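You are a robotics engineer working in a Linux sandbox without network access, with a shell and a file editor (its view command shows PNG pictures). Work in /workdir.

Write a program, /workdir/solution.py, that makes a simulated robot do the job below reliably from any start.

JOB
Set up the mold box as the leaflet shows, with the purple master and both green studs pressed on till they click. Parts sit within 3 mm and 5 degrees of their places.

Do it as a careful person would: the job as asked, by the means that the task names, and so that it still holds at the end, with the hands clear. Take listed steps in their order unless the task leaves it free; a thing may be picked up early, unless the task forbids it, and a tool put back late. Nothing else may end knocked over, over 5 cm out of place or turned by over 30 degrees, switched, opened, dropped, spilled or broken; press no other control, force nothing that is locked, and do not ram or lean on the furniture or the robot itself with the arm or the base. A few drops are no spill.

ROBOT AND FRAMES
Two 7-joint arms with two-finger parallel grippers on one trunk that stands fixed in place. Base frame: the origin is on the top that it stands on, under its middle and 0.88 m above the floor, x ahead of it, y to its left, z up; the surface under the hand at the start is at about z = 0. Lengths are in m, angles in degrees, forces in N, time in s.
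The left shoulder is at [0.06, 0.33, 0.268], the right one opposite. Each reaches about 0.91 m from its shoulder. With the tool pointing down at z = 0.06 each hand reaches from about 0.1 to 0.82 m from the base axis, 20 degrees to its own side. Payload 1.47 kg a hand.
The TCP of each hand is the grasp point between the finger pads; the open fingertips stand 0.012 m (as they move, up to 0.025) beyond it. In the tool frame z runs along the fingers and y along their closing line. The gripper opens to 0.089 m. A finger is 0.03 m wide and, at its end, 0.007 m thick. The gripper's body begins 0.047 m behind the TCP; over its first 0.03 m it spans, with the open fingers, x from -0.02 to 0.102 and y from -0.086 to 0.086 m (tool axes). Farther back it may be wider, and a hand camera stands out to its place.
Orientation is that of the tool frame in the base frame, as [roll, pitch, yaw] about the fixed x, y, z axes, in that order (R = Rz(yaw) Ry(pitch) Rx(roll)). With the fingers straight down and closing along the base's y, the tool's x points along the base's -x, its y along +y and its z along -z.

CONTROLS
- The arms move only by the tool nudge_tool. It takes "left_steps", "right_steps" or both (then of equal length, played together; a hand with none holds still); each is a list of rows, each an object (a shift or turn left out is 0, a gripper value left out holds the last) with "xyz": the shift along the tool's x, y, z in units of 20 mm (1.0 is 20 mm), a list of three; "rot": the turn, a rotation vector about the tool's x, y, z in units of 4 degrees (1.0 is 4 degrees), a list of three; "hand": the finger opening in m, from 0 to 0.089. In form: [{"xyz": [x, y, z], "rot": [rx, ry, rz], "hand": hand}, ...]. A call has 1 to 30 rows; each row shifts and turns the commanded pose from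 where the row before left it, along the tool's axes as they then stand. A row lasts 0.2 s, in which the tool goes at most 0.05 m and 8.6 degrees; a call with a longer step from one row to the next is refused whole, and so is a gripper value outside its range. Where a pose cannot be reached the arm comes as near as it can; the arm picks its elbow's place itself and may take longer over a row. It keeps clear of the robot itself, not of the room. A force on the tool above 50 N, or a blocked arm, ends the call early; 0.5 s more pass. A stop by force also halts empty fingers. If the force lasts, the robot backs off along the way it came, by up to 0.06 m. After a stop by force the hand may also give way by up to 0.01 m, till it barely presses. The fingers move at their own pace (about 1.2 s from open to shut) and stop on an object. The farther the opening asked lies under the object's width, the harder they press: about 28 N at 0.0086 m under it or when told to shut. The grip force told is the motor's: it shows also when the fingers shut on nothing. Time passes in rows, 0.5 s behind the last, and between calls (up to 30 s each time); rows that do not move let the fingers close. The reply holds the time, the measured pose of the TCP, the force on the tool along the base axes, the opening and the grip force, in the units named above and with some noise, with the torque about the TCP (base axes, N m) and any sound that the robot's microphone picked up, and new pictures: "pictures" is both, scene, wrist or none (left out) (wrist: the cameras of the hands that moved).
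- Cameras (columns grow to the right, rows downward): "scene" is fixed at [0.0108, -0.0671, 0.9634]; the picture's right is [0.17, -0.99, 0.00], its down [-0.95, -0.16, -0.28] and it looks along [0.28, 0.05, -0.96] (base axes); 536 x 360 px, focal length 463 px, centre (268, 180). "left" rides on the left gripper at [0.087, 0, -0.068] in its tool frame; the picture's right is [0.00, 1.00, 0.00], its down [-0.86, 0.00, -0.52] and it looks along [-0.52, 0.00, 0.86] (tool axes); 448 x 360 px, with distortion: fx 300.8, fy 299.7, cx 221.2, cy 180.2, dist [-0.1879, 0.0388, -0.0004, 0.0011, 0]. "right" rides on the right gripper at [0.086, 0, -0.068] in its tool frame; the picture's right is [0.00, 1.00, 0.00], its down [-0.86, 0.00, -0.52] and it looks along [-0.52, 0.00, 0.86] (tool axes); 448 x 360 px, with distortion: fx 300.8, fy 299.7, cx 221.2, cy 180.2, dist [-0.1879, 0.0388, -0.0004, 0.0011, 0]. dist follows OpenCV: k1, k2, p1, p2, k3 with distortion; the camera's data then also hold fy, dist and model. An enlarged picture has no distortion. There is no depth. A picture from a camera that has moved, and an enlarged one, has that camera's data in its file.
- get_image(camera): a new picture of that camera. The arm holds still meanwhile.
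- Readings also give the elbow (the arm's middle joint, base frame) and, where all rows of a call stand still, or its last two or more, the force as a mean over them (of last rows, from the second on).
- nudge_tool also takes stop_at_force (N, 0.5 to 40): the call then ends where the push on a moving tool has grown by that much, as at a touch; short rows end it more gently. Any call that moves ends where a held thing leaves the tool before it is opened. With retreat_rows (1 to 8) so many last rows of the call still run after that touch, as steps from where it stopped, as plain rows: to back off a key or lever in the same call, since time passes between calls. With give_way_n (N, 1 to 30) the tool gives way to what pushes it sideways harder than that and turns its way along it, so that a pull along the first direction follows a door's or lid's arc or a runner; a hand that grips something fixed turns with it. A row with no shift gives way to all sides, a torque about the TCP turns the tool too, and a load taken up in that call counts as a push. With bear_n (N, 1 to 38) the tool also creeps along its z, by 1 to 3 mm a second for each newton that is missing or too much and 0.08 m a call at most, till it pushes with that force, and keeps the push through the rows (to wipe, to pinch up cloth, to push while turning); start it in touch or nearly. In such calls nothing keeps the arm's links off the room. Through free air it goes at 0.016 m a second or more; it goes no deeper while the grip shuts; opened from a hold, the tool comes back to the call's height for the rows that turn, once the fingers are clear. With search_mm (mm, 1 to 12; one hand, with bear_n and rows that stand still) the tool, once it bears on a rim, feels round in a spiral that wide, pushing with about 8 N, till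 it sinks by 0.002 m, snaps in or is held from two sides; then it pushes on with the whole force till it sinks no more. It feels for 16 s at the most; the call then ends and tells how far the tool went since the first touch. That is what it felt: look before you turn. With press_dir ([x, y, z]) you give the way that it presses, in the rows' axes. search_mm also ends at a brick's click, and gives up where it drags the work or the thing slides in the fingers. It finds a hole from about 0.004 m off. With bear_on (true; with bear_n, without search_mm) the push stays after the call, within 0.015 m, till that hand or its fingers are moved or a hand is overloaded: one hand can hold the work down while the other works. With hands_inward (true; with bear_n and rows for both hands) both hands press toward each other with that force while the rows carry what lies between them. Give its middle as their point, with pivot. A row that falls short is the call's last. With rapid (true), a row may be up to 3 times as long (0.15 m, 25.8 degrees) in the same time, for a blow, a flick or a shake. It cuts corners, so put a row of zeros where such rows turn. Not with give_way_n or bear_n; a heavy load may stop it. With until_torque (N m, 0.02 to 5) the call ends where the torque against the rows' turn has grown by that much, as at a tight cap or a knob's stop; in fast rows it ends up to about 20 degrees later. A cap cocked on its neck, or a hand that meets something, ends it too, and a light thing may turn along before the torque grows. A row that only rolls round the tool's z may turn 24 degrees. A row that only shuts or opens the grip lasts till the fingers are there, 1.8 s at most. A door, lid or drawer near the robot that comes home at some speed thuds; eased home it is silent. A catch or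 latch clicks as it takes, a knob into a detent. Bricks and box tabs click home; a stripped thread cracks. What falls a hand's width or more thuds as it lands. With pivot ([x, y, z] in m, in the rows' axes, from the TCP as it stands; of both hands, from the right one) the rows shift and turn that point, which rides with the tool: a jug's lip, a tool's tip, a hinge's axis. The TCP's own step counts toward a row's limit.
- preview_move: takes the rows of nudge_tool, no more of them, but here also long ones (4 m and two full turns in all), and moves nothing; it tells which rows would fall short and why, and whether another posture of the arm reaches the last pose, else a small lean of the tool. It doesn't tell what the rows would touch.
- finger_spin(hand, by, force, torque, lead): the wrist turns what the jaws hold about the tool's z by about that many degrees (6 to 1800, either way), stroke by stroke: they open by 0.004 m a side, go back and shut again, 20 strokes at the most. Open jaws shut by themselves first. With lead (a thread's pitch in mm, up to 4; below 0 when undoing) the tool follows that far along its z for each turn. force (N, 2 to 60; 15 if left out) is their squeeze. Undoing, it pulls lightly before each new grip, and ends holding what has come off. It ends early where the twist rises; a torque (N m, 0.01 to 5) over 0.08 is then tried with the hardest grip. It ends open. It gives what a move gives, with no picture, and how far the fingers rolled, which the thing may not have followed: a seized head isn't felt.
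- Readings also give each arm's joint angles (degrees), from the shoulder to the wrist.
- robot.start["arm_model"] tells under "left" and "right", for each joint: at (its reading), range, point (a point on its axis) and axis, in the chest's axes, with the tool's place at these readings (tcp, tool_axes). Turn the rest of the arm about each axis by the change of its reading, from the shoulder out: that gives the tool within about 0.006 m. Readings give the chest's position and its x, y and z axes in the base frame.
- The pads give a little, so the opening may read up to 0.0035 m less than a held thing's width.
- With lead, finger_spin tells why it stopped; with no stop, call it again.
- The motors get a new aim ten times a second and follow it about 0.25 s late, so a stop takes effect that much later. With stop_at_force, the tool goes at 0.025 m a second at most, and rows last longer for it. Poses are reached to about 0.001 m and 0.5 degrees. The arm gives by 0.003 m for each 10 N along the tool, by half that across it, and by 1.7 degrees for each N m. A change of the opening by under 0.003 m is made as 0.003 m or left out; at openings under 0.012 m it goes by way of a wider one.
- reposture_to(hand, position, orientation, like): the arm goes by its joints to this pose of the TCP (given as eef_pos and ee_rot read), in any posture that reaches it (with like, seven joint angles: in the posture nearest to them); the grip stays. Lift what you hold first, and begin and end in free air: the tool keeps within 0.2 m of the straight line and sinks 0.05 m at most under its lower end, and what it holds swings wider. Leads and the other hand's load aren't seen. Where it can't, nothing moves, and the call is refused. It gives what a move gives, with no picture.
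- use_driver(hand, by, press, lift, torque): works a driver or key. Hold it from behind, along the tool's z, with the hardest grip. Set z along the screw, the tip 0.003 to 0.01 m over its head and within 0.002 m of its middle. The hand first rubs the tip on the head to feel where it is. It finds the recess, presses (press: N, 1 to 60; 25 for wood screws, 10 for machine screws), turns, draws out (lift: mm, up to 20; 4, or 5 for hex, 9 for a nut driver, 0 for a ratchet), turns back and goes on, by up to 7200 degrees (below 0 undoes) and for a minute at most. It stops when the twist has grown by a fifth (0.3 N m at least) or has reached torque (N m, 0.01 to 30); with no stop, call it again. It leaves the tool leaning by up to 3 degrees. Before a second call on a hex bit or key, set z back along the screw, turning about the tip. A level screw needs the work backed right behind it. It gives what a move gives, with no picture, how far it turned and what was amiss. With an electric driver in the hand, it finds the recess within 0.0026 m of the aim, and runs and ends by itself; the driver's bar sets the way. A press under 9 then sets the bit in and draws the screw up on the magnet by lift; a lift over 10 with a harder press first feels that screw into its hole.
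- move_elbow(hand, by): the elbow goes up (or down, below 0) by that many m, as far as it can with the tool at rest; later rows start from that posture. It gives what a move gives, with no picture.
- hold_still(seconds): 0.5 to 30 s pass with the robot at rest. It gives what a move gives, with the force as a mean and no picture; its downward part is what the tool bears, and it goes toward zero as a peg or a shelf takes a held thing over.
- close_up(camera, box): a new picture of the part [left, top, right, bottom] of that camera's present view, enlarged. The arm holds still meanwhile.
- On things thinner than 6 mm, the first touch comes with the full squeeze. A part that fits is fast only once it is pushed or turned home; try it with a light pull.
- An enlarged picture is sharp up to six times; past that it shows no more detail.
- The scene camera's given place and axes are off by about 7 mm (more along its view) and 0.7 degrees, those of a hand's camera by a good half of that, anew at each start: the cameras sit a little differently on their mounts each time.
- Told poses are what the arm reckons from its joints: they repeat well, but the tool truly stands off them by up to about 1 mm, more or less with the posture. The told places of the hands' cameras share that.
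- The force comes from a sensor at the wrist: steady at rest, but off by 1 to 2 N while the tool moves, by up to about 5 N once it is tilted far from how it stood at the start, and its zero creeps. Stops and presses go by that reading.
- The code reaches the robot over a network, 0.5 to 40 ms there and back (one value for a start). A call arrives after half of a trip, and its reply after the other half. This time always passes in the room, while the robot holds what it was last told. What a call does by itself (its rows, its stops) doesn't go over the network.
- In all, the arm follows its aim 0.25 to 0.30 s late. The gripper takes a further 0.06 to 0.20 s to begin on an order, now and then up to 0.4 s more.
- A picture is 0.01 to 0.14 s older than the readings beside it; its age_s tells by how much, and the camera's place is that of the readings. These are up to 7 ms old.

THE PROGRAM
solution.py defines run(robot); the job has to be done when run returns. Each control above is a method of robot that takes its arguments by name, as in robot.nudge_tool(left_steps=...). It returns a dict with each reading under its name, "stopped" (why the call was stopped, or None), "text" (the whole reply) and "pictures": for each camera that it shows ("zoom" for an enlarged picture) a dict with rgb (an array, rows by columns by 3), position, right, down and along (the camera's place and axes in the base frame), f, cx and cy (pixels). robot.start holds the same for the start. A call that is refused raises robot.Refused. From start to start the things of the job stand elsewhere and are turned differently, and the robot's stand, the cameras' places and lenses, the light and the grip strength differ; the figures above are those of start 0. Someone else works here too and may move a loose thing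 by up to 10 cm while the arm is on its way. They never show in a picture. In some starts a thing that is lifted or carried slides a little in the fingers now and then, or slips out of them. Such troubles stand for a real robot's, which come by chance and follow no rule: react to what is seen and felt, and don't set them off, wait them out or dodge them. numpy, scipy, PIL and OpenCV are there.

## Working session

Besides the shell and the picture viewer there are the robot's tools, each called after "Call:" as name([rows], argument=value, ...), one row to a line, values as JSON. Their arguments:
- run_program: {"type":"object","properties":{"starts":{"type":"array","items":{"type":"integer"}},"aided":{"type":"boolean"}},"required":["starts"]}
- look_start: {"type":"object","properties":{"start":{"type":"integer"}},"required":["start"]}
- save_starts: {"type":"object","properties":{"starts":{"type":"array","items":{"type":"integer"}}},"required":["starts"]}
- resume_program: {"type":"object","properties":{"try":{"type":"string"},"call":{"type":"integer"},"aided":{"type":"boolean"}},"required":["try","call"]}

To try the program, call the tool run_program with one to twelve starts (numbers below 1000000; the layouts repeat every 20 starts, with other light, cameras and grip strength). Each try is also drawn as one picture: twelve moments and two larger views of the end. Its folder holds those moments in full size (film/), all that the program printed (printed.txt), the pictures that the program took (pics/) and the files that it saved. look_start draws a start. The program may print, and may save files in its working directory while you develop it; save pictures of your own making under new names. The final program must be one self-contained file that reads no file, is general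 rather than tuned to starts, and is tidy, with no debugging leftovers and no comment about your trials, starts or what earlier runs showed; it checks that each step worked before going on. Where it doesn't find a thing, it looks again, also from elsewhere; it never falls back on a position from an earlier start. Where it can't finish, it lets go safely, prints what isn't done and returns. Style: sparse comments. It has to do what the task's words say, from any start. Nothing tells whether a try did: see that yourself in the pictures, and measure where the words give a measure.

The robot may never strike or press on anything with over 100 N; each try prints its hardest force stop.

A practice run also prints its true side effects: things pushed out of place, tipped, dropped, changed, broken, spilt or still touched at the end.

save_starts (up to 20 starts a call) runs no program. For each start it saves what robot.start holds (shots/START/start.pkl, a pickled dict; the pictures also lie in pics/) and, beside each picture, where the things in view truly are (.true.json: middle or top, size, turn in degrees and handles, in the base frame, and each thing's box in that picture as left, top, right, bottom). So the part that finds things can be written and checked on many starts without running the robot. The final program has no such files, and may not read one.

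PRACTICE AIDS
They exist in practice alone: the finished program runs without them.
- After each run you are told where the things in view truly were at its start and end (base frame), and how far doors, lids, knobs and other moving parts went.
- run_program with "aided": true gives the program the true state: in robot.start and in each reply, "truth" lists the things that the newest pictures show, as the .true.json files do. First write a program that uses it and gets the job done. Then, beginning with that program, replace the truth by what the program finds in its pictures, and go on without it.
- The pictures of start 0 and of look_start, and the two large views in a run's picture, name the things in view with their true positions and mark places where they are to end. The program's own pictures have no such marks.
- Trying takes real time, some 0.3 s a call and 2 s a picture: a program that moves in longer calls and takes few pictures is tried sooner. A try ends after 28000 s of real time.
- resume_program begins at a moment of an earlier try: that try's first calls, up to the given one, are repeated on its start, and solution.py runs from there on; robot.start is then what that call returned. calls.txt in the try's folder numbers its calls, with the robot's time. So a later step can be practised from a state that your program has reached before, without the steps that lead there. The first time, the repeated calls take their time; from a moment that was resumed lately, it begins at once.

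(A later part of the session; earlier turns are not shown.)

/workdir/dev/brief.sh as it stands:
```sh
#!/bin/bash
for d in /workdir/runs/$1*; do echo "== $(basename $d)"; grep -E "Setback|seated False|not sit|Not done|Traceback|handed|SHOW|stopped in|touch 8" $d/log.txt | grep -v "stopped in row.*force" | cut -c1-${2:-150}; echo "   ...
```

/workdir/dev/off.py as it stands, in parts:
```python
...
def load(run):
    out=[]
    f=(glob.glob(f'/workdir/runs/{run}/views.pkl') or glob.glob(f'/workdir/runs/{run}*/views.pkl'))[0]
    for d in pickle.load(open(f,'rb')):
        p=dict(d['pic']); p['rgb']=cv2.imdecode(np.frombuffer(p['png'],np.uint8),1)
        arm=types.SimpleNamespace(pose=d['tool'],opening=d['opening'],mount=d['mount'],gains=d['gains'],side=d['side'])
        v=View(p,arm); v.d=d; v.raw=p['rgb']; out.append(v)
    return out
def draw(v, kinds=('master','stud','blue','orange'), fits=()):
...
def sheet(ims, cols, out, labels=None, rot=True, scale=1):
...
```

Call:
run_program(starts=[104,105,106,107,110,111,112,113,114,115])

```text
start 104: the program ran to its end; ended at 817 s after 529 calls; force stops 0; side effects: none; picture: runs/032_start104/film.png
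truly, at the start (base frame, m): grooved base middle [0.145, -0.1, 0.022], turned -9.0 degrees; blue wall middle [0.215, 0.245, 0.036], turned 0.0 degrees; orange wall middle [0.249, -0.205, 0.036], turned 0.0 degrees; blue wall middle [0.215, 0.185, 0.036], turned 0.0 degrees; orange wall middle [0.249, -0.265, 0.036], turned 0.0 degrees; paperweight master middle [0.126, 0.047, 0.02], turned 34.0 degrees; locating stud middle [0.26, -0.173, 0.016], turned 124.0 degrees; locating stud middle [0.329, -0.148, 0.016], turned 125.0 degrees; ultraviolet lamp start button middle [0.318, -0.485, 0.1], slid to -0.0 (shut 0.0, open 0.003); ultraviolet lamp middle [0.368, -0.42, 0.048], turned -90.0 degrees; mold box leaflet middle [0.486, -0.079, 0.133], turned -90.0 degrees; ultraviolet lamp plug middle [0.622, -0.52, 0.24], turned -90.0 degrees; ultraviolet lamp tray middle [0.325, -0.42, 0.019], slid to 0.0 (shut 0.0, open 0.13); paint shaker plug middle [0.623, 0.15, 0.24], turned -90.0 degrees; coaster mold middle [0.332, -0.66, 0.01], turned -180.0 degrees; felt wiping block middle [0.473, -0.62, 0.017], turned -90.0 degrees
truly, at the end (base frame, m): grooved base middle [0.185, -0.1, 0.022], turned -12.0 degrees; blue wall middle [0.193, -0.062, 0.048], turned 168.0 degrees; orange wall middle [0.223, -0.11, 0.048], turned -103.0 degrees; blue wall middle [0.175, -0.14, 0.048], turned -12.0 degrees; orange wall middle [0.146, -0.093, 0.048], turned -103.0 degrees; paperweight master middle [0.185, -0.1, 0.041], turned -48.0 degrees; locating stud middle [0.155, -0.12, 0.036], turned 73.0 degrees; locating stud middle [0.215, -0.081, 0.036], turned 27.0 degrees; ink bottle middle [0.518, -0.35, 0.578], turned -110.0 degrees; ink bottle middle [0.519, -0.304, 0.578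], turned -58.0 degrees; ink bottle middle [0.515, -0.397, 0.578], turned -108.0 degrees; ink bottle middle [0.517, -0.252, 0.578], turned -100.0 degrees; ink bottle middle [0.517, -0.445, 0.578], turned -112.0 degrees; ink bottle middle [0.516, -0.493, 0.578], turned -91.0 degrees; resin stirrer head middle [0.346, 0.45, 0.299], slid to 0.0 (shut 0.0, open 0.11)
truly, parts that move: ultraviolet lamp start button slides from 0 (shut) to 3 (open) mm: -0 at the start, -0 to -0 on the way, -0 at the end; ultraviolet lamp tray slides from 0 (shut) to 130 (open) mm: 0 at the start, 0 to 0 on the way, 0 at the end; paint shaker rubber cup slides from 0 (shut) to 4 (open) mm: -0 at the start, -0 to -0 on the way, -0 at the end; resin stirrer power switch turns from 0 (shut) to 40 (open) degrees: -0 at the start, -0 to -0 on the way, -0 at the end; resin stirrer paddle turns from 0 (shut) to 360 (open) degrees: 0 at the start, 0 to 0 on the way, 0 at the end; resin stirrer head slides from 0 (shut) to 110 (open) mm: 0 at the start, 0 to 0 on the way, 0 at the end
The mold box is set up.
END calls 529 views 84 cpu 32

start 105: the program ran to its end; ended at 525 s after 351 calls; force stops 0; side effects: none; picture: runs/032_start105/film.png
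truly, at the start (base frame, m): grooved base middle [0.291, 0.111, 0.022], turned -90.0 degrees; blue wall middle [0.255, 0.366, 0.036], turned 0.0 degrees; orange wall middle [0.291, -0.084, 0.036], turned 0.0 degrees; blue wall middle [0.255, 0.306, 0.036], turned 0.0 degrees; orange wall middle [0.291, -0.144, 0.036], turned 0.0 degrees; paperweight master middle [0.217, -0.022, 0.023], turned 140.0 degrees; locating stud middle [0.334, -0.047, 0.016], turned 105.0 degrees; locating stud middle [0.268, 0.276, 0.016], turned -41.0 degrees; ultraviolet lamp middle [0.418, -0.32, 0.048], turned -90.0 degrees; ultraviolet lamp start button middle [0.368, -0.385, 0.1], slid to -0.0 (shut 0.0, open 0.003); ultraviolet lamp tray middle [0.375, -0.32, 0.019], slid to 0.0 (shut 0.0, open 0.13); mold box leaflet middle [0.512, 0.037, 0.133], turned -89.0 degrees; paint shaker rubber cup middle [0.453, 0.33, 0.082], slid to -0.0 (shut 0.0, open 0.004); mold making board middle [0.276, 0.111, 0.01], turned -90.0 degrees; paint shaker middle [0.453, 0.33, 0.035], turned -90.0 degrees; ultraviolet lamp cord middle [0.625, -0.397, 0.061]
truly, at the end (base frame, m): grooved base middle [0.291, 0.11, 0.022], turned -90.0 degrees; blue wall middle [0.331, 0.11, 0.048], turned -90.0 degrees; orange wall middle [0.292, 0.07, 0.048], turned 0.0 degrees; blue wall middle [0.251, 0.11, 0.048], turned 90.0 degrees; orange wall middle [0.292, 0.15, 0.048], turned 0.0 degrees; paperweight master middle [0.291, 0.11, 0.041], turned 170.0 degrees; locating stud middle [0.265, 0.136, 0.036], turned -69.0 degrees; locating stud middle [0.316, 0.085, 0.036], turned -113.0 degrees; ink bottle middle [0.567, -0.345, 0.578], turned -112.0 degrees; ink bottle middle [0.565, -0.297, 0.578],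 turned -108.0 degrees; ink bottle middle [0.566, -0.393, 0.578], turned -91.0 degrees; ink bottle middle [0.568, -0.25, 0.578], turned -110.0 degrees; ink bottle middle [0.569, -0.204, 0.578], turned -58.0 degrees; ink bottle middle [0.567, -0.152, 0.578], turned -100.0 degrees
truly, parts that move: ultraviolet lamp start button slides from 0 (shut) to 3 (open) mm: -0 at the start, -0 to -0 on the way, -0 at the end; ultraviolet lamp tray slides from 0 (shut) to 130 (open) mm: 0 at the start, 0 to 0 on the way, 0 at the end; paint shaker rubber cup slides from 0 (shut) to 4 (open) mm: -0 at the start, -0 to -0 on the way, -0 at the end; resin stirrer paddle turns from 0 (shut) to 360 (open) degrees: 0 at the start, 0 to 0 on the way, 0 at the end; resin stirrer power switch turns from 0 (shut) to 40 (open) degrees: -0 at the start, -0 to -0 on the way, -0 at the end; resin bench first stack first drawer slides from 0 (shut) to 380 (open) mm: 0 at the start, 0 to 0 on the way, 0 at the end
The mold box is set up.
END calls 351 views 63 cpu 18

start 106: the program ran to its end; ended at 641 s after 444 calls; force stops 0; side effects: none; picture: runs/032_start106/film.png
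truly, at the start (base frame, m): grooved base middle [0.28, 0.032, 0.022], turned 2.0 degrees; blue wall middle [0.253, 0.257, 0.036], turned -1.0 degrees; orange wall middle [0.283, -0.193, 0.036], turned -1.0 degrees; blue wall middle [0.253, 0.197, 0.036], turned -1.0 degrees; orange wall middle [0.282, -0.253, 0.036], turned -1.0 degrees; paperweight master middle [0.323, -0.118, 0.023], turned 147.0 degrees; locating stud middle [0.358, 0.178, 0.016], turned 147.0 degrees; locating stud middle [0.291, 0.17, 0.016], turned -81.0 degrees; mold box leaflet middle [0.509, -0.081, 0.133], turned -91.0 degrees; paint shaker plug middle [0.673, 0.15, 0.24], turned -90.0 degrees; paint shaker rubber cup middle [0.453, 0.23, 0.082], slid to -0.0 (shut 0.0, open 0.004); ultraviolet lamp middle [0.418, -0.42, 0.048], turned -90.0 degrees; paint shaker middle [0.453, 0.23, 0.035], turned -90.0 degrees; ultraviolet lamp start button middle [0.368, -0.485, 0.1], slid to -0.0 (shut 0.0, open 0.003); mold making board middle [0.271, 0.002, 0.01], turned -91.0 degrees; ultraviolet lamp tray middle [0.375, -0.42, 0.019], slid to 0.0 (shut 0.0, open 0.13)
truly, at the end (base frame, m): grooved base middle [0.28, 0.032, 0.022], turned 2.0 degrees; blue wall middle [0.282, -0.008, 0.048], turned 2.0 degrees; orange wall middle [0.24, 0.031, 0.048], turned 91.0 degrees; blue wall middle [0.279, 0.072, 0.048], turned 2.0 degrees; orange wall middle [0.321, 0.034, 0.048], turned 92.0 degrees; paperweight master middle [0.28, 0.032, 0.041], turned 177.0 degrees; locating stud middle [0.256, 0.006, 0.036], turned -97.0 degrees; locating stud middle [0.305, 0.059, 0.036], turned -91.0 degrees; ink bottle middle [0.568, -0.35, 0.578], turned -110.0 degrees; ink bottle middle [0.569, -0.304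, 0.578], turned -58.0 degrees; ink bottle middle [0.565, -0.397, 0.578], turned -108.0 degrees; ink bottle middle [0.567, -0.252, 0.578], turned -100.0 degrees; ink bottle middle [0.567, -0.445, 0.578], turned -112.0 degrees; ink bottle middle [0.566, -0.493, 0.578], turned -91.0 degrees
truly, parts that move: paint shaker rubber cup slides from 0 (shut) to 4 (open) mm: -0 at the start, -0 to -0 on the way, -0 at the end; ultraviolet lamp start button slides from 0 (shut) to 3 (open) mm: -0 at the start, -0 to -0 on the way, -0 at the end; ultraviolet lamp tray slides from 0 (shut) to 130 (open) mm: 0 at the start, 0 to 0 on the way, 0 at the end; resin stirrer power switch turns from 0 (shut) to 40 (open) degrees: -0 at the start, -0 to -0 on the way, -0 at the end; resin stirrer paddle turns from 0 (shut) to 360 (open) degrees: 0 at the start, 0 to 0 on the way, 0 at the end
The mold box is set up.
END calls 444 views 89 cpu 21

start 107: the program ran to its end; ended at 493 s after 342 calls; force stops 0; side effects: none; picture: runs/032_start107/film.png
truly, at the start (base frame, m): grooved base middle [0.3, -0.01, 0.022], turned -90.0 degrees; blue wall middle [0.265, 0.245, 0.036], turned 0.0 degrees; orange wall middle [0.299, -0.205, 0.036], turned 0.0 degrees; blue wall middle [0.265, 0.185, 0.036], turned 0.0 degrees; orange wall middle [0.299, -0.265, 0.036], turned 0.0 degrees; paperweight master middle [0.224, -0.155, 0.023], turned -79.0 degrees; locating stud middle [0.163, 0.195, 0.007], turned -111.0 degrees; locating stud middle [0.334, -0.103, 0.016], turned -49.0 degrees; paint shaker plug middle [0.673, 0.15, 0.24], turned -90.0 degrees; paint shaker rubber cup middle [0.453, 0.23, 0.082], slid to -0.0 (shut 0.0, open 0.004); mold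 box leaflet middle [0.517, -0.072, 0.133], turned -88.0 degrees; paint shaker middle [0.453, 0.23, 0.035], turned -90.0 degrees; mold making board middle [0.285, -0.01, 0.01], turned -90.0 degrees; ultraviolet lamp middle [0.418, -0.42, 0.048], turned -90.0 degrees; ultraviolet lamp start button middle [0.368, -0.485, 0.1], slid to -0.0 (shut 0.0, open 0.003); paint shaker cord middle [0.627, 0.167, 0.062]
truly, at the end (base frame, m): grooved base middle [0.3, -0.009, 0.022], turned -90.0 degrees; blue wall middle [0.341, -0.009, 0.048], turned -90.0 degrees; orange wall middle [0.301, -0.049, 0.048], turned 0.0 degrees; blue wall middle [0.261, -0.01, 0.048], turned -90.0 degrees; orange wall middle [0.301, 0.031, 0.048], turned 0.0 degrees; paperweight master middle [0.3, -0.009, 0.041], turned -69.0 degrees; locating stud middle [0.326, -0.034, 0.036], turned -141.0 degrees; locating stud middle [0.275, 0.017, 0.036], turned 131.0 degrees; ink bottle middle [0.568, -0.35, 0.578], turned -110.0 degrees; ink bottle middle [0.569, -0.303, 0.578], turned -58.0 degrees; ink bottle middle [0.565, -0.397, 0.578], turned -108.0 degrees; ink bottle middle [0.567, -0.252, 0.578], turned -100.0 degrees; ink bottle middle [0.567, -0.445, 0.578], turned -112.0 degrees; ink bottle middle [0.567, -0.493, 0.578], turned -91.0 degrees
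truly, parts that move: paint shaker rubber cup slides from 0 (shut) to 4 (open) mm: -0 at the start, -0 to -0 on the way, -0 at the end; ultraviolet lamp start button slides from 0 (shut) to 3 (open) mm: -0 at the start, -0 to -0 on the way, -0 at the end; resin stirrer power switch turns from 0 (shut) to 40 (open) degrees: -0 at the start, -0 to -0 on the way, -0 at the end; ultraviolet lamp tray slides from 0 (shut) to 130 (open) mm: 0 at the start, 0 to 0 on the way, 0 at the end; resin bench first stack first drawer slides from 0 (shut) to 380 (open) mm: 0 at the start, 0 to 0 on the way, 0 at the end; resin stirrer paddle turns from 0 (shut) to 360 (open) degrees: 0 at the start, 0 to 0 on the way, 0 at the end
The mold box is set up.
END calls 342 views 67 cpu 16

start 110: the program ran to its end; ended at 472 s after 346 calls; force stops 0; side effects: none; picture: runs/032_start110/film.png
truly, at the start (base frame, m): grooved base middle [0.231, 0.007, 0.022], turned 83.0 degrees; blue wall middle [0.263, 0.267, 0.036], turned -2.0 degrees; orange wall middle [0.281, -0.184, 0.036], turned -2.0 degrees; blue wall middle [0.261, 0.207, 0.036], turned -2.0 degrees; orange wall middle [0.279, -0.244, 0.036], turned -2.0 degrees; paperweight master middle [0.282, -0.309, 0.014], turned -1.0 degrees; locating stud middle [0.137, 0.149, 0.007], turned -114.0 degrees; locating stud middle [0.298, -0.151, 0.016], turned 93.0 degrees; paint shaker rubber cup middle [0.453, 0.23, 0.082], slid to -0.0 (shut 0.0, open 0.004); mold box leaflet middle [0.516, -0.067, 0.133], turned -91.0 degrees; ultraviolet lamp middle [0.418, -0.42, 0.048], turned -90.0 degrees; ultraviolet lamp start button middle [0.368, -0.485, 0.1], slid to -0.0 (shut 0.0, open 0.003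); paint shaker middle [0.453, 0.23, 0.035], turned -90.0 degrees; mold making board middle [0.274, 0.012, 0.01], turned -92.0 degrees; ultraviolet lamp tray middle [0.375, -0.42, 0.019], slid to 0.0 (shut 0.0, open 0.13); paint shaker cord middle [0.627, 0.167, 0.062]
truly, at the end (base frame, m): grooved base middle [0.231, 0.008, 0.022], turned 83.0 degrees; blue wall middle [0.271, 0.003, 0.048], turned -97.0 degrees; orange wall middle [0.226, -0.032, 0.048], turned -7.0 degrees; blue wall middle [0.191, 0.013, 0.048], turned 83.0 degrees; orange wall middle [0.236, 0.047, 0.048], turned 173.0 degrees; paperweight master middle [0.231, 0.008, 0.041], turned 22.0 degrees; locating stud middle [0.253, -0.021, 0.036], turned 57.0 degrees; locating stud middle [0.209, 0.036, 0.036], turned -75.0 degrees; ink bottle middle [0.568, -0.35, 0.578], turned -110.0 degrees; ink bottle middle [0.569, -0.304, 0.578], turned -58.0 degrees; ink bottle middle [0.565, -0.397, 0.578], turned -108.0 degrees; ink bottle middle [0.567, -0.252, 0.578], turned -100.0 degrees; ink bottle middle [0.567, -0.445, 0.578], turned -112.0 degrees; ink bottle middle [0.566, -0.493, 0.578], turned -91.0 degrees; resin stirrer head middle [0.396, 0.45, 0.299], slid to 0.0 (shut 0.0, open 0.11)
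truly, parts that move: paint shaker rubber cup slides from 0 (shut) to 4 (open) mm: -0 at the start, -0 to -0 on the way, -0 at the end; ultraviolet lamp start button slides from 0 (shut) to 3 (open) mm: -0 at the start, -0 to -0 on the way, -0 at the end; ultraviolet lamp tray slides from 0 (shut) to 130 (open) mm: 0 at the start, 0 to 0 on the way, 0 at the end; resin stirrer paddle turns from 0 (shut) to 360 (open) degrees: 0 at the start, 0 to 0 on the way, 0 at the end; resin stirrer power switch turns from 0 (shut) to 40 (open) degrees: -0 at the start, -0 to -0 on the way, -0 at the end; resin bench first stack first drawer slides from 0 (shut) to 380 (open) mm: 0 at the start, 0 to 0 on the way, 0 at the end; resin bench first stack second drawer slides from 0 (shut) to 380 (open) mm: 0 at the start, 0 to 0 on the way, 0 at the end; resin stirrer head slides from 0 (shut) to 110 (open) mm: 0 at the start, 0 to 0 on the way, 0 at the end
The mold box is set up.
END calls 346 views 74 cpu 15

start 111: the program ran to its end; ended at 480 s after 330 calls; force stops 0; side effects: none; picture: runs/032_start111/film.png
truly, at the start (base frame, m): grooved base middle [0.302, 0.001, 0.022], turned -4.0 degrees; blue wall middle [0.26, 0.351, 0.036], turned -2.0 degrees; orange wall middle [0.276, -0.1, 0.036], turned -2.0 degrees; blue wall middle [0.258, 0.291, 0.036], turned -2.0 degrees; orange wall middle [0.274, -0.16, 0.036], turned -2.0 degrees; paperweight master middle [0.191, -0.01, 0.023], turned 98.0 degrees; locating stud middle [0.344, 0.182, 0.016], turned 112.0 degrees; locating stud middle [0.181, 0.074, 0.016], turned 75.0 degrees; mold box leaflet middle [0.498, 0.026, 0.133], turned -89.0 degrees; paint shaker rubber cup middle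 [0.453, 0.33, 0.082], slid to -0.0 (shut 0.0, open 0.004); ultraviolet lamp middle [0.418, -0.32, 0.048], turned -90.0 degrees; ultraviolet lamp start button middle [0.368, -0.385, 0.1], slid to -0.0 (shut 0.0, open 0.003); paint shaker middle [0.453, 0.33, 0.035], turned -90.0 degrees; ultraviolet lamp tray middle [0.375, -0.32, 0.019], slid to 0.0 (shut 0.0, open 0.13); paint shaker cord middle [0.627, 0.267, 0.062]; mold making board middle [0.27, 0.096, 0.01], turned -92.0 degrees
truly, at the end (base frame, m): grooved base middle [0.3, 0.0, 0.022], turned -4.0 degrees; blue wall middle [0.302, 0.04, 0.048], turned -4.0 degrees; orange wall middle [0.339, -0.003, 0.048], turned 86.0 degrees; blue wall middle [0.296, -0.04, 0.048], turned -4.0 degrees; orange wall middle [0.26, 0.002, 0.048], turned 86.0 degrees; paperweight master middle [0.3, 0.0, 0.041], turned 97.0 degrees; locating stud middle [0.327, 0.024, 0.036], turned 83.0 degrees; locating stud middle [0.273, -0.023, 0.036], turned -1.0 degrees; ink bottle middle [0.567, -0.345, 0.578], turned -112.0 degrees; ink bottle middle [0.565, -0.297, 0.578], turned -108.0 degrees; ink bottle middle [0.566, -0.393, 0.578], turned -91.0 degrees; ink bottle middle [0.568, -0.25, 0.578], turned -110.0 degrees; ink bottle middle [0.569, -0.204, 0.578], turned -58.0 degrees; ink bottle middle [0.567, -0.152, 0.578], turned -100.0 degrees
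truly, parts that move: paint shaker rubber cup slides from 0 (shut) to 4 (open) mm: -0 at the start, -0 to -0 on the way, -0 at the end; ultraviolet lamp start button slides from 0 (shut) to 3 (open) mm: -0 at the start, -0 to -0 on the way, -0 at the end; ultraviolet lamp tray slides from 0 (shut) to 130 (open) mm: 0 at the start, 0 to 0 on the way, 0 at the end; resin stirrer power switch turns from 0 (shut) to 40 (open) degrees: -0 at the start, -0 to -0 on the way, -0 at the end; resin stirrer paddle turns from 0 (shut) to 360 (open) degrees: 0 at the start, 0 to 0 on the way, 0 at the end
The mold box is set up.
END calls 330 views 67 cpu 14

start 112: the program ran to its end; ended at 418 s after 286 calls; force stops 0; side effects: none; picture: runs/032_start112/film.png
truly, at the start (base frame, m): grooved base middle [0.269, -0.043, 0.022], turned -85.0 degrees; blue wall middle [0.213, 0.208, 0.036], turned 5.0 degrees; orange wall middle [0.284, -0.238, 0.036], turned 5.0 degrees; blue wall middle [0.218, 0.148, 0.036], turned 5.0 degrees; orange wall middle [0.289, -0.297, 0.036], turned 5.0 degrees; paperweight master middle [0.182, -0.241, 0.023], turned 43.0 degrees; locating stud middle [0.276, 0.079, 0.016], turned 78.0 degrees; locating stud middle [0.281, -0.268, 0.016], turned -19.0 degrees; mold box leaflet middle [0.504, -0.115, 0.133], turned -92.0 degrees; ultraviolet lamp middle [0.418, -0.47, 0.048], turned -90.0 degrees; paint shaker rubber cup middle [0.453, 0.18, 0.082], slid to -0.0 (shut 0.0, open 0.004); ultraviolet lamp start button middle [0.368, -0.535, 0.1], slid to -0.0 (shut 0.0, open 0.003); paint shaker cord middle [0.627, 0.117, 0.062]; ultraviolet lamp tray middle [0.375, -0.47, 0.019], slid to 0.0 (shut 0.0, open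 0.13); paint shaker middle [0.453, 0.18, 0.035], turned -90.0 degrees; mold making board middle [0.254, -0.045, 0.01], turned -85.0 degrees
truly, at the end (base frame, m): grooved base middle [0.269, -0.043, 0.022], turned -85.0 degrees; blue wall middle [0.213, 0.208, 0.036], turned 5.0 degrees; orange wall middle [0.284, -0.238, 0.036], turned 5.0 degrees; blue wall middle [0.218, 0.148, 0.036], turned 5.0 degrees; orange wall middle [0.289, -0.297, 0.036], turned 5.0 degrees; paperweight master middle [0.269, -0.043, 0.041], turned 72.0 degrees; locating stud middle [0.241, -0.02, 0.036], turned 103.0 degrees; locating stud middle [0.282, -0.267, 0.016], turned 70.0 degrees; ink bottle middle [0.567, -0.302, 0.578], turned -100.0 degrees; ink bottle middle [0.569, -0.353, 0.578], turned -58.0 degrees; ink bottle middle [0.568, -0.4, 0.578], turned -110.0 degrees; ink bottle middle [0.565, -0.447, 0.578], turned -108.0 degrees; ink bottle middle [0.567, -0.495, 0.578], turned -112.0 degrees; ink bottle middle [0.567, -0.543, 0.578], turned -91.0 degrees
truly, parts that move: paint shaker rubber cup slides from 0 (shut) to 4 (open) mm: -0 at the start, -0 to -0 on the way, -0 at the end; ultraviolet lamp start button slides from 0 (shut) to 3 (open) mm: -0 at the start, -0 to -0 on the way, -0 at the end; ultraviolet lamp tray slides from 0 (shut) to 130 (open) mm: 0 at the start, 0 to 0 on the way, 0 at the end; resin stirrer power switch turns from 0 (shut) to 40 (open) degrees: -0 at the start, -0 to -0 on the way, -0 at the end; resin stirrer paddle turns from 0 (shut) to 360 (open) degrees: 0 at the start, 0 to 0 on the way, 0 at the end
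Not done, as too many setbacks. Not in place: stud, blue wall, blue wall, orange wall, orange wall.
END calls 286 views 75 cpu 33

start 113: the program ran to its end; ended at 440 s after 319 calls; force stops 0; side effects: none; picture: runs/032_start113/film.png
truly, at the start (base frame, m): grooved base middle [0.178, 0.125, 0.022], turned 11.0 degrees; blue wall middle [0.232, 0.32, 0.036], turned 3.0 degrees; orange wall middle [0.287, -0.128, 0.036], turned 3.0 degrees; blue wall middle [0.234, 0.26, 0.036], turned 3.0 degrees; orange wall middle [0.29, -0.188, 0.036], turned 3.0 degrees; paperweight master middle [0.199, 0.006, 0.023], turned -37.0 degrees; locating stud middle [0.305, 0.172, 0.016], turned -117.0 degrees; locating stud middle [0.176, -0.135, 0.016], turned 108.0 degrees; mold box leaflet middle [0.519, -0.02, 0.133], turned -87.0 degrees; paint shaker rubber cup middle [0.453, 0.28, 0.082], slid to -0.0 (shut 0.0, open 0.004); paint shaker plug middle [0.673, 0.2, 0.24], turned -90.0 degrees; resin stirrer head middle [0.396, 0.5, 0.299], slid to 0.0 (shut 0.0, open 0.11); paint shaker middle [0.453, 0.28, 0.035], turned -90.0 degrees; ultraviolet lamp middle [0.418, -0.37, 0.048], turned -90.0 degrees; paint shaker cord middle [0.627, 0.217, 0.062]; resin stirrer paddle middle [0.348, 0.5, 0.184], turned to 0.0 degrees (shut 0.0, open 360.0)
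truly, at the end (base frame, m): grooved base middle [0.213, 0.127, 0.022], turned 14.0 degrees; blue wall middle [0.223, 0.088, 0.048], turned 14.0 degrees; orange wall middle [0.175, 0.117, 0.048], turned 104.0 degrees; blue wall middle [0.204, 0.165, 0.048], turned 14.0 degrees; orange wall middle [0.253, 0.136, 0.048], turned 104.0 degrees; paperweight master middle [0.213, 0.127, 0.041], turned -7.0 degrees; locating stud middle [0.232, 0.158, 0.036], turned -73.0 degrees; locating stud middle [0.194, 0.096, 0.036], turned -76.0 degrees; ink bottle middle [0.565, -0.347, 0.578], turned -108.0 degrees; ink bottle middle [0.568, -0.3, 0.578], turned -110.0 degrees; ink bottle middle [0.567, -0.395, 0.578], turned -112.0 degrees; ink bottle middle [0.569, -0.254, 0.578], turned -58.0 degrees; ink bottle middle [0.566, -0.443, 0.578], turned -91.0 degrees; ink bottle middle [0.567, -0.202, 0.578], turned -100.0 degrees; resin stirrer head middle [0.396, 0.5, 0.299], slid to 0.0 (shut 0.0, open 0.11)
truly, parts that move: paint shaker rubber cup slides from 0 (shut) to 4 (open) mm: -0 at the start, -0 to -0 on the way, -0 at the end; resin stirrer head slides from 0 (shut) to 110 (open) mm: 0 at the start, 0 to 0 on the way, 0 at the end; resin stirrer paddle turns from 0 (shut) to 360 (open) degrees: 0 at the start, 0 to 0 on the way, 0 at the end; ultraviolet lamp start button slides from 0 (shut) to 3 (open) mm: -0 at the start, -0 to -0 on the way, -0 at the end; ultraviolet lamp tray slides from 0 (shut) to 130 (open) mm: 0 at the start, 0 to 0 on the way, 0 at the end; resin stirrer power switch turns from 0 (shut) to 40 (open) degrees: -0 at the start, -0 to -0 on the way, -0 at the end; resin bench first stack first drawer slides from 0 (shut) to 380 (open) mm: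 0 at the start, 0 to 0 on the way, 0 at the end; resin bench first stack second drawer slides from 0 (shut) to 380 (open) mm: 0 at the start, 0 to 0 on the way, 0 at the end
The mold box is set up.
END calls 319 views 62 cpu 13

start 114: the program ran to its end; ended at 523 s after 359 calls; force stops 0; side effects: none; picture: runs/032_start114/film.png
truly, at the start (base frame, m): grooved base middle [0.295, 0.099, 0.022], turned -91.0 degrees; blue wall middle [0.262, 0.355, 0.036], turned -1.0 degrees; orange wall middle [0.292, -0.095, 0.036], turned -1.0 degrees; blue wall middle [0.262, 0.295, 0.036], turned -1.0 degrees; orange wall middle [0.291, -0.155, 0.036], turned -1.0 degrees; paperweight master middle [0.171, 0.026, 0.021], turned 74.0 degrees; locating stud middle [0.331, 0.192, 0.016], turned 12.0 degrees; paint shaker rubber cup middle [0.453, 0.33, 0.082], slid to -0.0 (shut 0.0, open 0.004); ultraviolet lamp middle [0.418, -0.32, 0.048], turned -90.0 degrees; mold box leaflet middle [0.528, 0.03, 0.133], turned -87.0 degrees; paint shaker plug middle [0.673, 0.25, 0.24], turned -90.0 degrees; ultraviolet lamp tray middle [0.375, -0.32, 0.019], slid to 0.0 (shut 0.0, open 0.13); paint shaker middle [0.453, 0.33, 0.035], turned -90.0 degrees; resin stirrer head middle [0.397, 0.55, 0.299], slid to 0.0 (shut 0.0, open 0.11); resin stirrer paddle middle [0.348, 0.55, 0.184], turned to 0.0 degrees (shut 0.0, open 360.0); paint shaker cord middle [0.627, 0.267, 0.062]
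truly, at the end (base frame, m): grooved base middle [0.296, 0.099, 0.022], turned -91.0 degrees; blue wall middle [0.336, 0.099, 0.048], turned -90.0 degrees; orange wall middle [0.296, 0.059, 0.048], turned -1.0 degrees; blue wall middle [0.256, 0.1, 0.048], turned -90.0 degrees; orange wall middle [0.296, 0.14, 0.048], turned -1.0 degrees; paperweight master middle [0.296, 0.099, 0.041], turned 92.0 degrees; locating stud middle [0.27, 0.125, 0.036], turned -131.0 degrees; locating stud middle [0.321, 0.073, 0.036], turned -94.0 degrees; ink bottle middle [0.567, -0.345, 0.578], turned -112.0 degrees; ink bottle middle [0.565, -0.297, 0.578], turned -108.0 degrees; ink bottle middle [0.566, -0.393, 0.578], turned -91.0 degrees; ink bottle middle [0.568, -0.25, 0.578], turned -110.0 degrees; ink bottle middle [0.569, -0.204, 0.578], turned -58.0 degrees; ink bottle middle [0.567, -0.152, 0.578], turned -100.0 degrees
truly, parts that move: paint shaker rubber cup slides from 0 (shut) to 4 (open) mm: -0 at the start, -0 to -0 on the way, -0 at the end; ultraviolet lamp tray slides from 0 (shut) to 130 (open) mm: 0 at the start, 0 to 0 on the way, 0 at the end; resin stirrer head slides from 0 (shut) to 110 (open) mm: 0 at the start, 0 to 0 on the way, 0 at the end; resin stirrer paddle turns from 0 (shut) to 360 (open) degrees: 0 at the start, 0 to 0 on the way, 0 at the end; ultraviolet lamp start button slides from 0 (shut) to 3 (open) mm: -0 at the start, -0 to -0 on the way, -0 at the end; resin stirrer power switch turns from 0 (shut) to 40 (open) degrees: -0 at the start, -0 to -0 on the way, -0 at the end
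The mold box is set up.
END calls 359 views 66 cpu 19

start 115: the program ran to its end; ended at 484 s after 333 calls; force stops 0; side effects: none; picture: runs/032_start115/film.png
truly, at the start (base frame, m): grooved base middle [0.238, -0.059, 0.022], turned 91.0 degrees; blue wall middle [0.26, 0.305, 0.036], turned -1.0 degrees; orange wall middle [0.285, -0.146, 0.036], turned -1.0 degrees; blue wall middle [0.259, 0.245, 0.036], turned -1.0 degrees; orange wall middle [0.284, -0.206, 0.036], turned -1.0 degrees; paperweight master middle [0.179, 0.075, 0.023], turned -129.0 degrees; locating stud middle [0.356, -0.071, 0.016], turned 30.0 degrees; locating stud middle [0.328, 0.2, 0.016], turned -4.0 degrees; ultraviolet lamp start button middle [0.368, -0.435, 0.1], slid to -0.0 (shut 0.0, open 0.003); ultraviolet lamp middle [0.418, -0.37, 0.048], turned -90.0 degrees; mold box leaflet middle [0.52, -0.013, 0.133], turned -88.0 degrees; ultraviolet lamp tray middle [0.375, -0.37, 0.019], slid to 0.0 (shut 0.0, open 0.13); ultraviolet lamp cord middle [0.625, -0.447, 0.061]; paint shaker rubber cup middle [0.453, 0.28, 0.082], slid to -0.0 (shut 0.0, open 0.004); felt wiping block middle [0.523, -0.57, 0.017], turned -90.0 degrees; coaster mold middle [0.382, -0.61, 0.01], turned -180.0 degrees
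truly, at the end (base frame, m): grooved base middle [0.238, -0.059, 0.022], turned 90.0 degrees; blue wall middle [0.278, -0.059, 0.048], turned -90.0 degrees; orange wall middle [0.238, -0.099, 0.048], turned 0.0 degrees; blue wall middle [0.198, -0.059, 0.048], turned -90.0 degrees; orange wall middle [0.238, -0.019, 0.048], turned 0.0 degrees; paperweight master middle [0.238, -0.059, 0.041], turned -155.0 degrees; locating stud middle [0.213, -0.034, 0.036], turned 52.0 degrees; locating stud middle [0.264, -0.084, 0.036], turned 69.0 degrees; ink bottle middle [0.565, -0.347, 0.578], turned -108.0 degrees; ink bottle middle [0.568, -0.3, 0.578], turned -110.0 degrees; ink bottle middle [0.567, -0.395, 0.578], turned -112.0 degrees; ink bottle middle [0.569, -0.254, 0.578], turned -58.0 degrees; ink bottle middle [0.566, -0.443, 0.578], turned -91.0 degrees; ink bottle middle [0.567, -0.202, 0.578], turned -100.0 degrees
truly, parts that move: ultraviolet lamp start button slides from 0 (shut) to 3 (open) mm: -0 at the start, -0 to -0 on the way, -0 at the end; ultraviolet lamp tray slides from 0 (shut) to 130 (open) mm: 0 at the start, 0 to 0 on the way, 0 at the end; paint shaker rubber cup slides from 0 (shut) to 4 (open) mm: -0 at the start, -0 to -0 on the way, -0 at the end; resin stirrer power switch turns from 0 (shut) to 40 (open) degrees: -0 at the start, -0 to -0 on the way, -0 at the end; resin stirrer paddle turns from 0 (shut) to 360 (open) degrees: 0 at the start, 0 to 0 on the way, 0 at the end
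The mold box is set up.
END calls 333 views 63 cpu 15
```

```bash
cd /workdir/dev; sed -i 's/grep -v "stopped in row.\*force"/grep -v -E "stopped in row.*force|since the first touch"/' brief.sh; ./brief.sh 032
```

```text
== 032_start104
Setback: reposture_to was refused: it found no way there; nothing moved
Setback: the fingers missed the master
Setback: the blue wall slipped out of the fingers
  handed over #413 right 0.0059
   refused 7 picks 14 wall-touches 5
== 032_start105
   refused 1 picks 10 wall-touches 5
== 032_start106
      #215 nudge_tool ['stopped in row 5 (left hand): the held thing left the tool; the commanded pose is now the measured one']
Setback: the blue wall slipped out of the fingers
Setback: the orange wall slipped out of the fingers
      #313 nudge_tool ['stopped in row 5 (right hand): the held thing left the tool; the commanded pose is now the measured one']
Setback: the orange wall slipped out of the fingers
  handed over #344 left 0.006
      #373 nudge_tool ['stopped in row 9 (right hand): the held thing left the tool; the commanded pose is now the measured one']
Setback: the orange wall slipped out of the fingers
   refused 0 picks 12 wall-touches 4
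== 032_start107
Setback: the fingers missed the master
   refused 0 picks 10 wall-touches 5
== 032_start110
      #248 nudge_tool ['stopped in row 6 (right hand): the held thing left the tool; the commanded pose is now the measured one']
Setback: the orange wall slipped out of the fingers
      #271 nudge_tool ['stopped in row 8 (right hand): the held thing left the tool; the commanded pose is now the measured one']
Setback: the orange wall slipped out of the fingers
   refused 0 picks 9 wall-touches 4
== 032_start111
Setback: the fingers missed the stud
Setback: the stud is not where it was
   refused 0 picks 9 wall-touches 4
== 032_start112
Setback: the fingers met something at the stud
Setback: the fingers met something at the stud
Setback: the stud is not where it was
Setback: the fingers met something at the stud
Setback: the fingers met something at the stud
Setback: the stud is not where it was
Setback: the fingers met something at the stud
Setback: the fingers met something at the stud
Setback: the stud is not where it was
Setback: the fingers met something at the stud
Not done, as too many setbacks. Not in place: stud, blue wall, blue wall, orange wall, orange wall.
   refused 1 picks 3 wall-touches 0
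== 032_start113
   refused 0 picks 9 wall-touches 4
== 032_start114
   refused 0 picks 11 wall-touches 5
== 032_start115
   refused 0 picks 10 wall-touches 6
```

```bash
cd /workdir/dev; cut -c1-200 ../runs/032_start112/log.txt | sed -n '/STEP #1[0-9][0-9] advance/,$p' | head -48; grep -n -A14 "^14[0-9] " ../runs/032_start112/moves.txt | cut -c1-190 | head -24; ls -d ../runs/*start12 ../runs/*start32 ../runs/*start52 2>/dev/null
```

```text
STEP #138 advance ['stud'] t=210 cpu=7
  inspect 0.21 right stud [ 0.2814 -0.2667  0.016 ] tilt 90 az -20 | no truth
  refine 0.07 n31 stud [ 0.2816 -0.2663  0.016 ] tilt 90 az -19 | no truth
      #149 touch 5 at [0.9 0.3 8.3]
Setback: the fingers met something at the stud
  inspect 0.14 right stud [ 0.2816 -0.2664  0.016 ] tilt 90 az -19 | no truth
  refine 0.12 n30 stud [ 0.2817 -0.2663  0.016 ] tilt 90 az -19 | no truth
      #165 touch 5 at [ 0.2 -0.3  6.8]
Setback: the fingers met something at the stud
  inspect 0.23 right stud [ 0.2816 -0.2666  0.016 ] tilt 90 az -20 | no truth
  refine inf n96 stud [ 0.2816 -0.2666  0.016 ] tilt 90 az -20 | no truth
Setback: the stud is not where it was
  inspect 0.12 right stud [ 0.2816 -0.2665  0.016 ] tilt 90 az -19 | no truth
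  refine 0.07 n32 stud [ 0.2815 -0.2664  0.016 ] tilt 90 az -19 | no truth
      #198 touch 5 at [ 0.4 -0.3  8.4]
Setback: the fingers met something at the stud
  inspect 0.14 right stud [ 0.2818 -0.2664  0.016 ] tilt 90 az -19 | no truth
  refine 0.11 n29 stud [ 0.2816 -0.2661  0.016 ] tilt 90 az -19 | no truth
      #213 touch 5 at [-0.1  0.4  8.7]
Setback: the fingers met something at the stud
  inspect 0.10 right stud [ 0.2821 -0.2664  0.016 ] tilt 90 az -19 | no truth
  refine inf n96 stud [ 0.2821 -0.2664  0.016 ] tilt 90 az -19 | no truth
Setback: the stud is not where it was
  inspect 0.19 right stud [ 0.2818 -0.2664  0.016 ] tilt 90 az -19 | no truth
  refine 0.07 n30 stud [ 0.282 -0.266  0.016] tilt 90 az -19 | no truth
      #241 touch 5 at [0.8 0.  8.6]
Setback: the fingers met something at the stud
  inspect 0.21 right stud [ 0.2818 -0.2665  0.016 ] tilt 90 az -19 | no truth
  refine 0.10 n29 stud [ 0.282 -0.266  0.016] tilt 90 az -19 | no truth
      #256 touch 5 at [0.3 0.5 8.5]
Setback: the fingers met something at the stud
  inspect 0.12 right stud [ 0.2819 -0.2663  0.016 ] tilt 90 az -20 | no truth
  refine inf n96 stud [ 0.2819 -0.2663  0.016 ] tilt 90 az -20 | no truth
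Setback: the stud is not where it was
  inspect 0.08 right stud [ 0.2821 -0.2663  0.016 ] tilt 90 az -20 | no truth
  refine 0.10 n31 stud [ 0.282 -0.266  0.016] tilt 90 az -18 | no truth
      #283 touch 5 at [0.8 0.4 8.4]
Setback: the fingers met something at the stud
Not done, as too many setbacks. Not in place: stud, blue wall, blue wall, orange wall, orange wall.
END calls 286 views 75 cpu 33
103:141 reposture_to right [0.2802, -0.2659, 0.1283] [180.0, 0.1, 44.9] [12.0, -45.0, 4.8, 170.7, 4.2, 54.4, -31.9] [0.3, -0.1, -0.2] 0.0228 [12.0, -45.0, 5.0, 171.0, 5.0, 54.0, -32.0] None
104:143 reposture_to right [0.2815, -0.2665, 0.1249] [-180.0, -0.1, 85.2] [18.6, -44.2, -3.2, 170.9, -2.7, 53.2, -67.3] [0.0, -0.1, 0.1] 0.0228 [18.0, -44.0, -2.0, 171.0, -2.0, 53.0, -68.0] 
105:145 nudge_tool right [0.2815, -0.2665, 0.1248] [-180.0, -0.1, 85.2] [18.6, -44.2, -3.1, 170.9, -2.7, 53.2, -67.3] [0.0, -0.1, 0.1] 0.0258 (1, None) None
106:147 nudge_tool right [0.2817, -0.2666, 0.1152] [180.0, -0.1, 85.9] [18.8, -42.5, -3.4, 171.9, -2.9, 50.7, -67.8] [0.0, 0.1, -0.1] 0.0258 (1, None) None
107:148 nudge_tool right [0.2823, -0.2664, 0.0766] [180.0, -0.1, 85.9] [18.8, -34.2, -3.8, 175.0, -3.3, 39.2, -67.8] [0.2, 0.0, 0.2] 0.0258 (8, 5) None
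108:149 nudge_tool right [0.2825, -0.266, 0.0449] [-179.9, -0.1, 86.0] [19.0, -25.0, -4.3, 176.4, -3.5, 28.6, -67.8] [-0.2, 0.0, 1.1] 0.0258 (9, 5) stopped in row 9 (right hand): the force o
109-150 nudge_tool right [0.2815, -0.266, 0.1152] [179.9, -0.1, 85.9] [19.1, -42.8, -3.7, 172.0, -3.1, 50.7, -67.6] [0.2, -0.1, -0.1] 0.0258 (6, None) None
110-151 reposture_to right [0.2875, -0.1613, 0.1859] [168.7, -4.2, 43.5] [38.0, -40.1, 6.2, 159.8, -8.7, 56.2, 4.4] [0.2, -0.1, 0.1] 0.0258 [39.0, -40.0, 5.0, 160.0, -9.0, 56.0, 5.0] None
111-152 reposture_to right [0.2174, -0.0432, 0.2617] [180.0, -23.9, -0.1] [56.5, -38.0, 16.3, 147.9, -14.3, 61.3, 76.4] [0.1, 0.1, -0.5] 0.0258 [59.0, -38.0, 15.0, 148.0, -16.0, 62.0, 77.0] 
112-154 reposture_to right [0.2815, -0.2668, 0.1281] [-180.0, 0.3, -14.9] [34.6, -46.6, -21.2, 169.9, -18.2, 56.3, 45.0] [0.1, 0.0, -0.1] 0.0258 [37.0, -47.0, -24.0, 170.0, -21.0, 57.0, 47.0
113-156 reposture_to right [0.2813, -0.2662, 0.1292] [179.9, -0.1, 74.9] [38.5, -48.3, -25.2, 169.8, -22.2, 57.5, -41.5] [0.1, -0.3, -0.2] 0.0258 [40.0, -49.0, -26.0, 170.0, -23.0, 58.0, -41
114-157 reposture_to right [0.2811, -0.2661, 0.1287] [179.8, -0.1, 165.0] [44.3, -50.3, -31.5, 169.3, -27.6, 59.6, -127.3] [-0.1, -0.1, 0.0] 0.0258 [45.0, -50.0, -32.0, 169.0, -28.0, 60.0, -
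115-159 reposture_to right [0.2817, -0.2662, 0.125] [-179.9, -0.1, 100.9] [53.5, -54.5, -41.3, 168.6, -36.8, 63.3, -55.9] [0.1, 0.1, 0.0] 0.0258 [55.0, -56.0, -43.0, 168.0, -39.0, 64.0, -54.
116-161 nudge_tool right [0.2816, -0.2662, 0.1249] [-179.9, -0.1, 101.0] [53.5, -54.5, -41.3, 168.6, -36.8, 63.3, -56.0] [0.1, 0.1, 0.0] 0.0258 (1, None) None
117-163 nudge_tool right [0.2822, -0.2659, 0.1154] [-179.9, -0.1, 101.0] [53.3, -52.8, -42.7, 169.5, -38.0, 60.8, -55.9] [0.0, -0.1, 0.2] 0.0258 (1, None) None
118-164 nudge_tool right [0.2817, -0.266, 0.0768] [-179.9, -0.1, 101.0] [53.3, -44.4, -48.2, 172.4, -43.0, 49.7, -55.2] [0.2, -0.1, 0.1] 0.0258 (8, 5) None
119-165 nudge_tool right [0.2819, -0.2666, 0.0434] [-180.0, -0.1, 101.0] [55.0, -33.7, -53.8, 173.7, -46.9, 37.7, -54.5] [-0.1, -0.4, 0.0] 0.0258 (8, 5) stopped in row 8 (right hand): the fo
120-166 nudge_tool right [0.2826, -0.2659, 0.1153] [-180.0, -0.1, 101.0] [52.2, -52.0, -41.6, 169.6, -37.0, 60.0, -56.8] [0.0, 0.0, 0.0] 0.0258 (6, None) None
121-167 reposture_to right [0.3013, -0.1734, 0.193] [166.7, -4.3, 48.8] [64.1, -43.5, -20.6, 158.5, -31.1, 62.3, 14.6] [0.0, -0.1, -0.2] 0.0258 [66.0, -44.0, -23.0, 158.0, -33.0, 63.0, 16.0]
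122-168 reposture_to right [0.2167, -0.0431, 0.2616] [-180.0, -24.1, 0.0] [80.7, -36.0, -3.6, 146.9, -28.1, 66.4, 88.5] [0.1, 0.1, -0.3] 0.0258 [81.0, -36.0, -4.0, 147.0, -28.0, 66.0, 88.0] 
../runs/010_start12
```

```bash
cd /workdir/dev; cat > vw.py <<'E'
from off import *
run,kind=sys.argv[1:3]; vs=load(run); lo,hi=int(sys.argv[3]),int(sys.argv[4])
ids=[i for i,v in enumerate(vs) if lo<=v.d['call']<=hi][:int(sys.argv[5]) if len(sys.argv)>5 else 8]
sheet([draw(vs[i],(kind,),[(k,T) for k,T,s in vs[i].d['parts'] if k==kind]) for i in ids],4,'../v/a.png',['%d %s'%(vs[i].d['call'],vs[i].d['tag'][-2]) for i in ids],scale=0.8)
E
python3 vw.py 032_start112 stud 135 300
```

```text
(no output)
```

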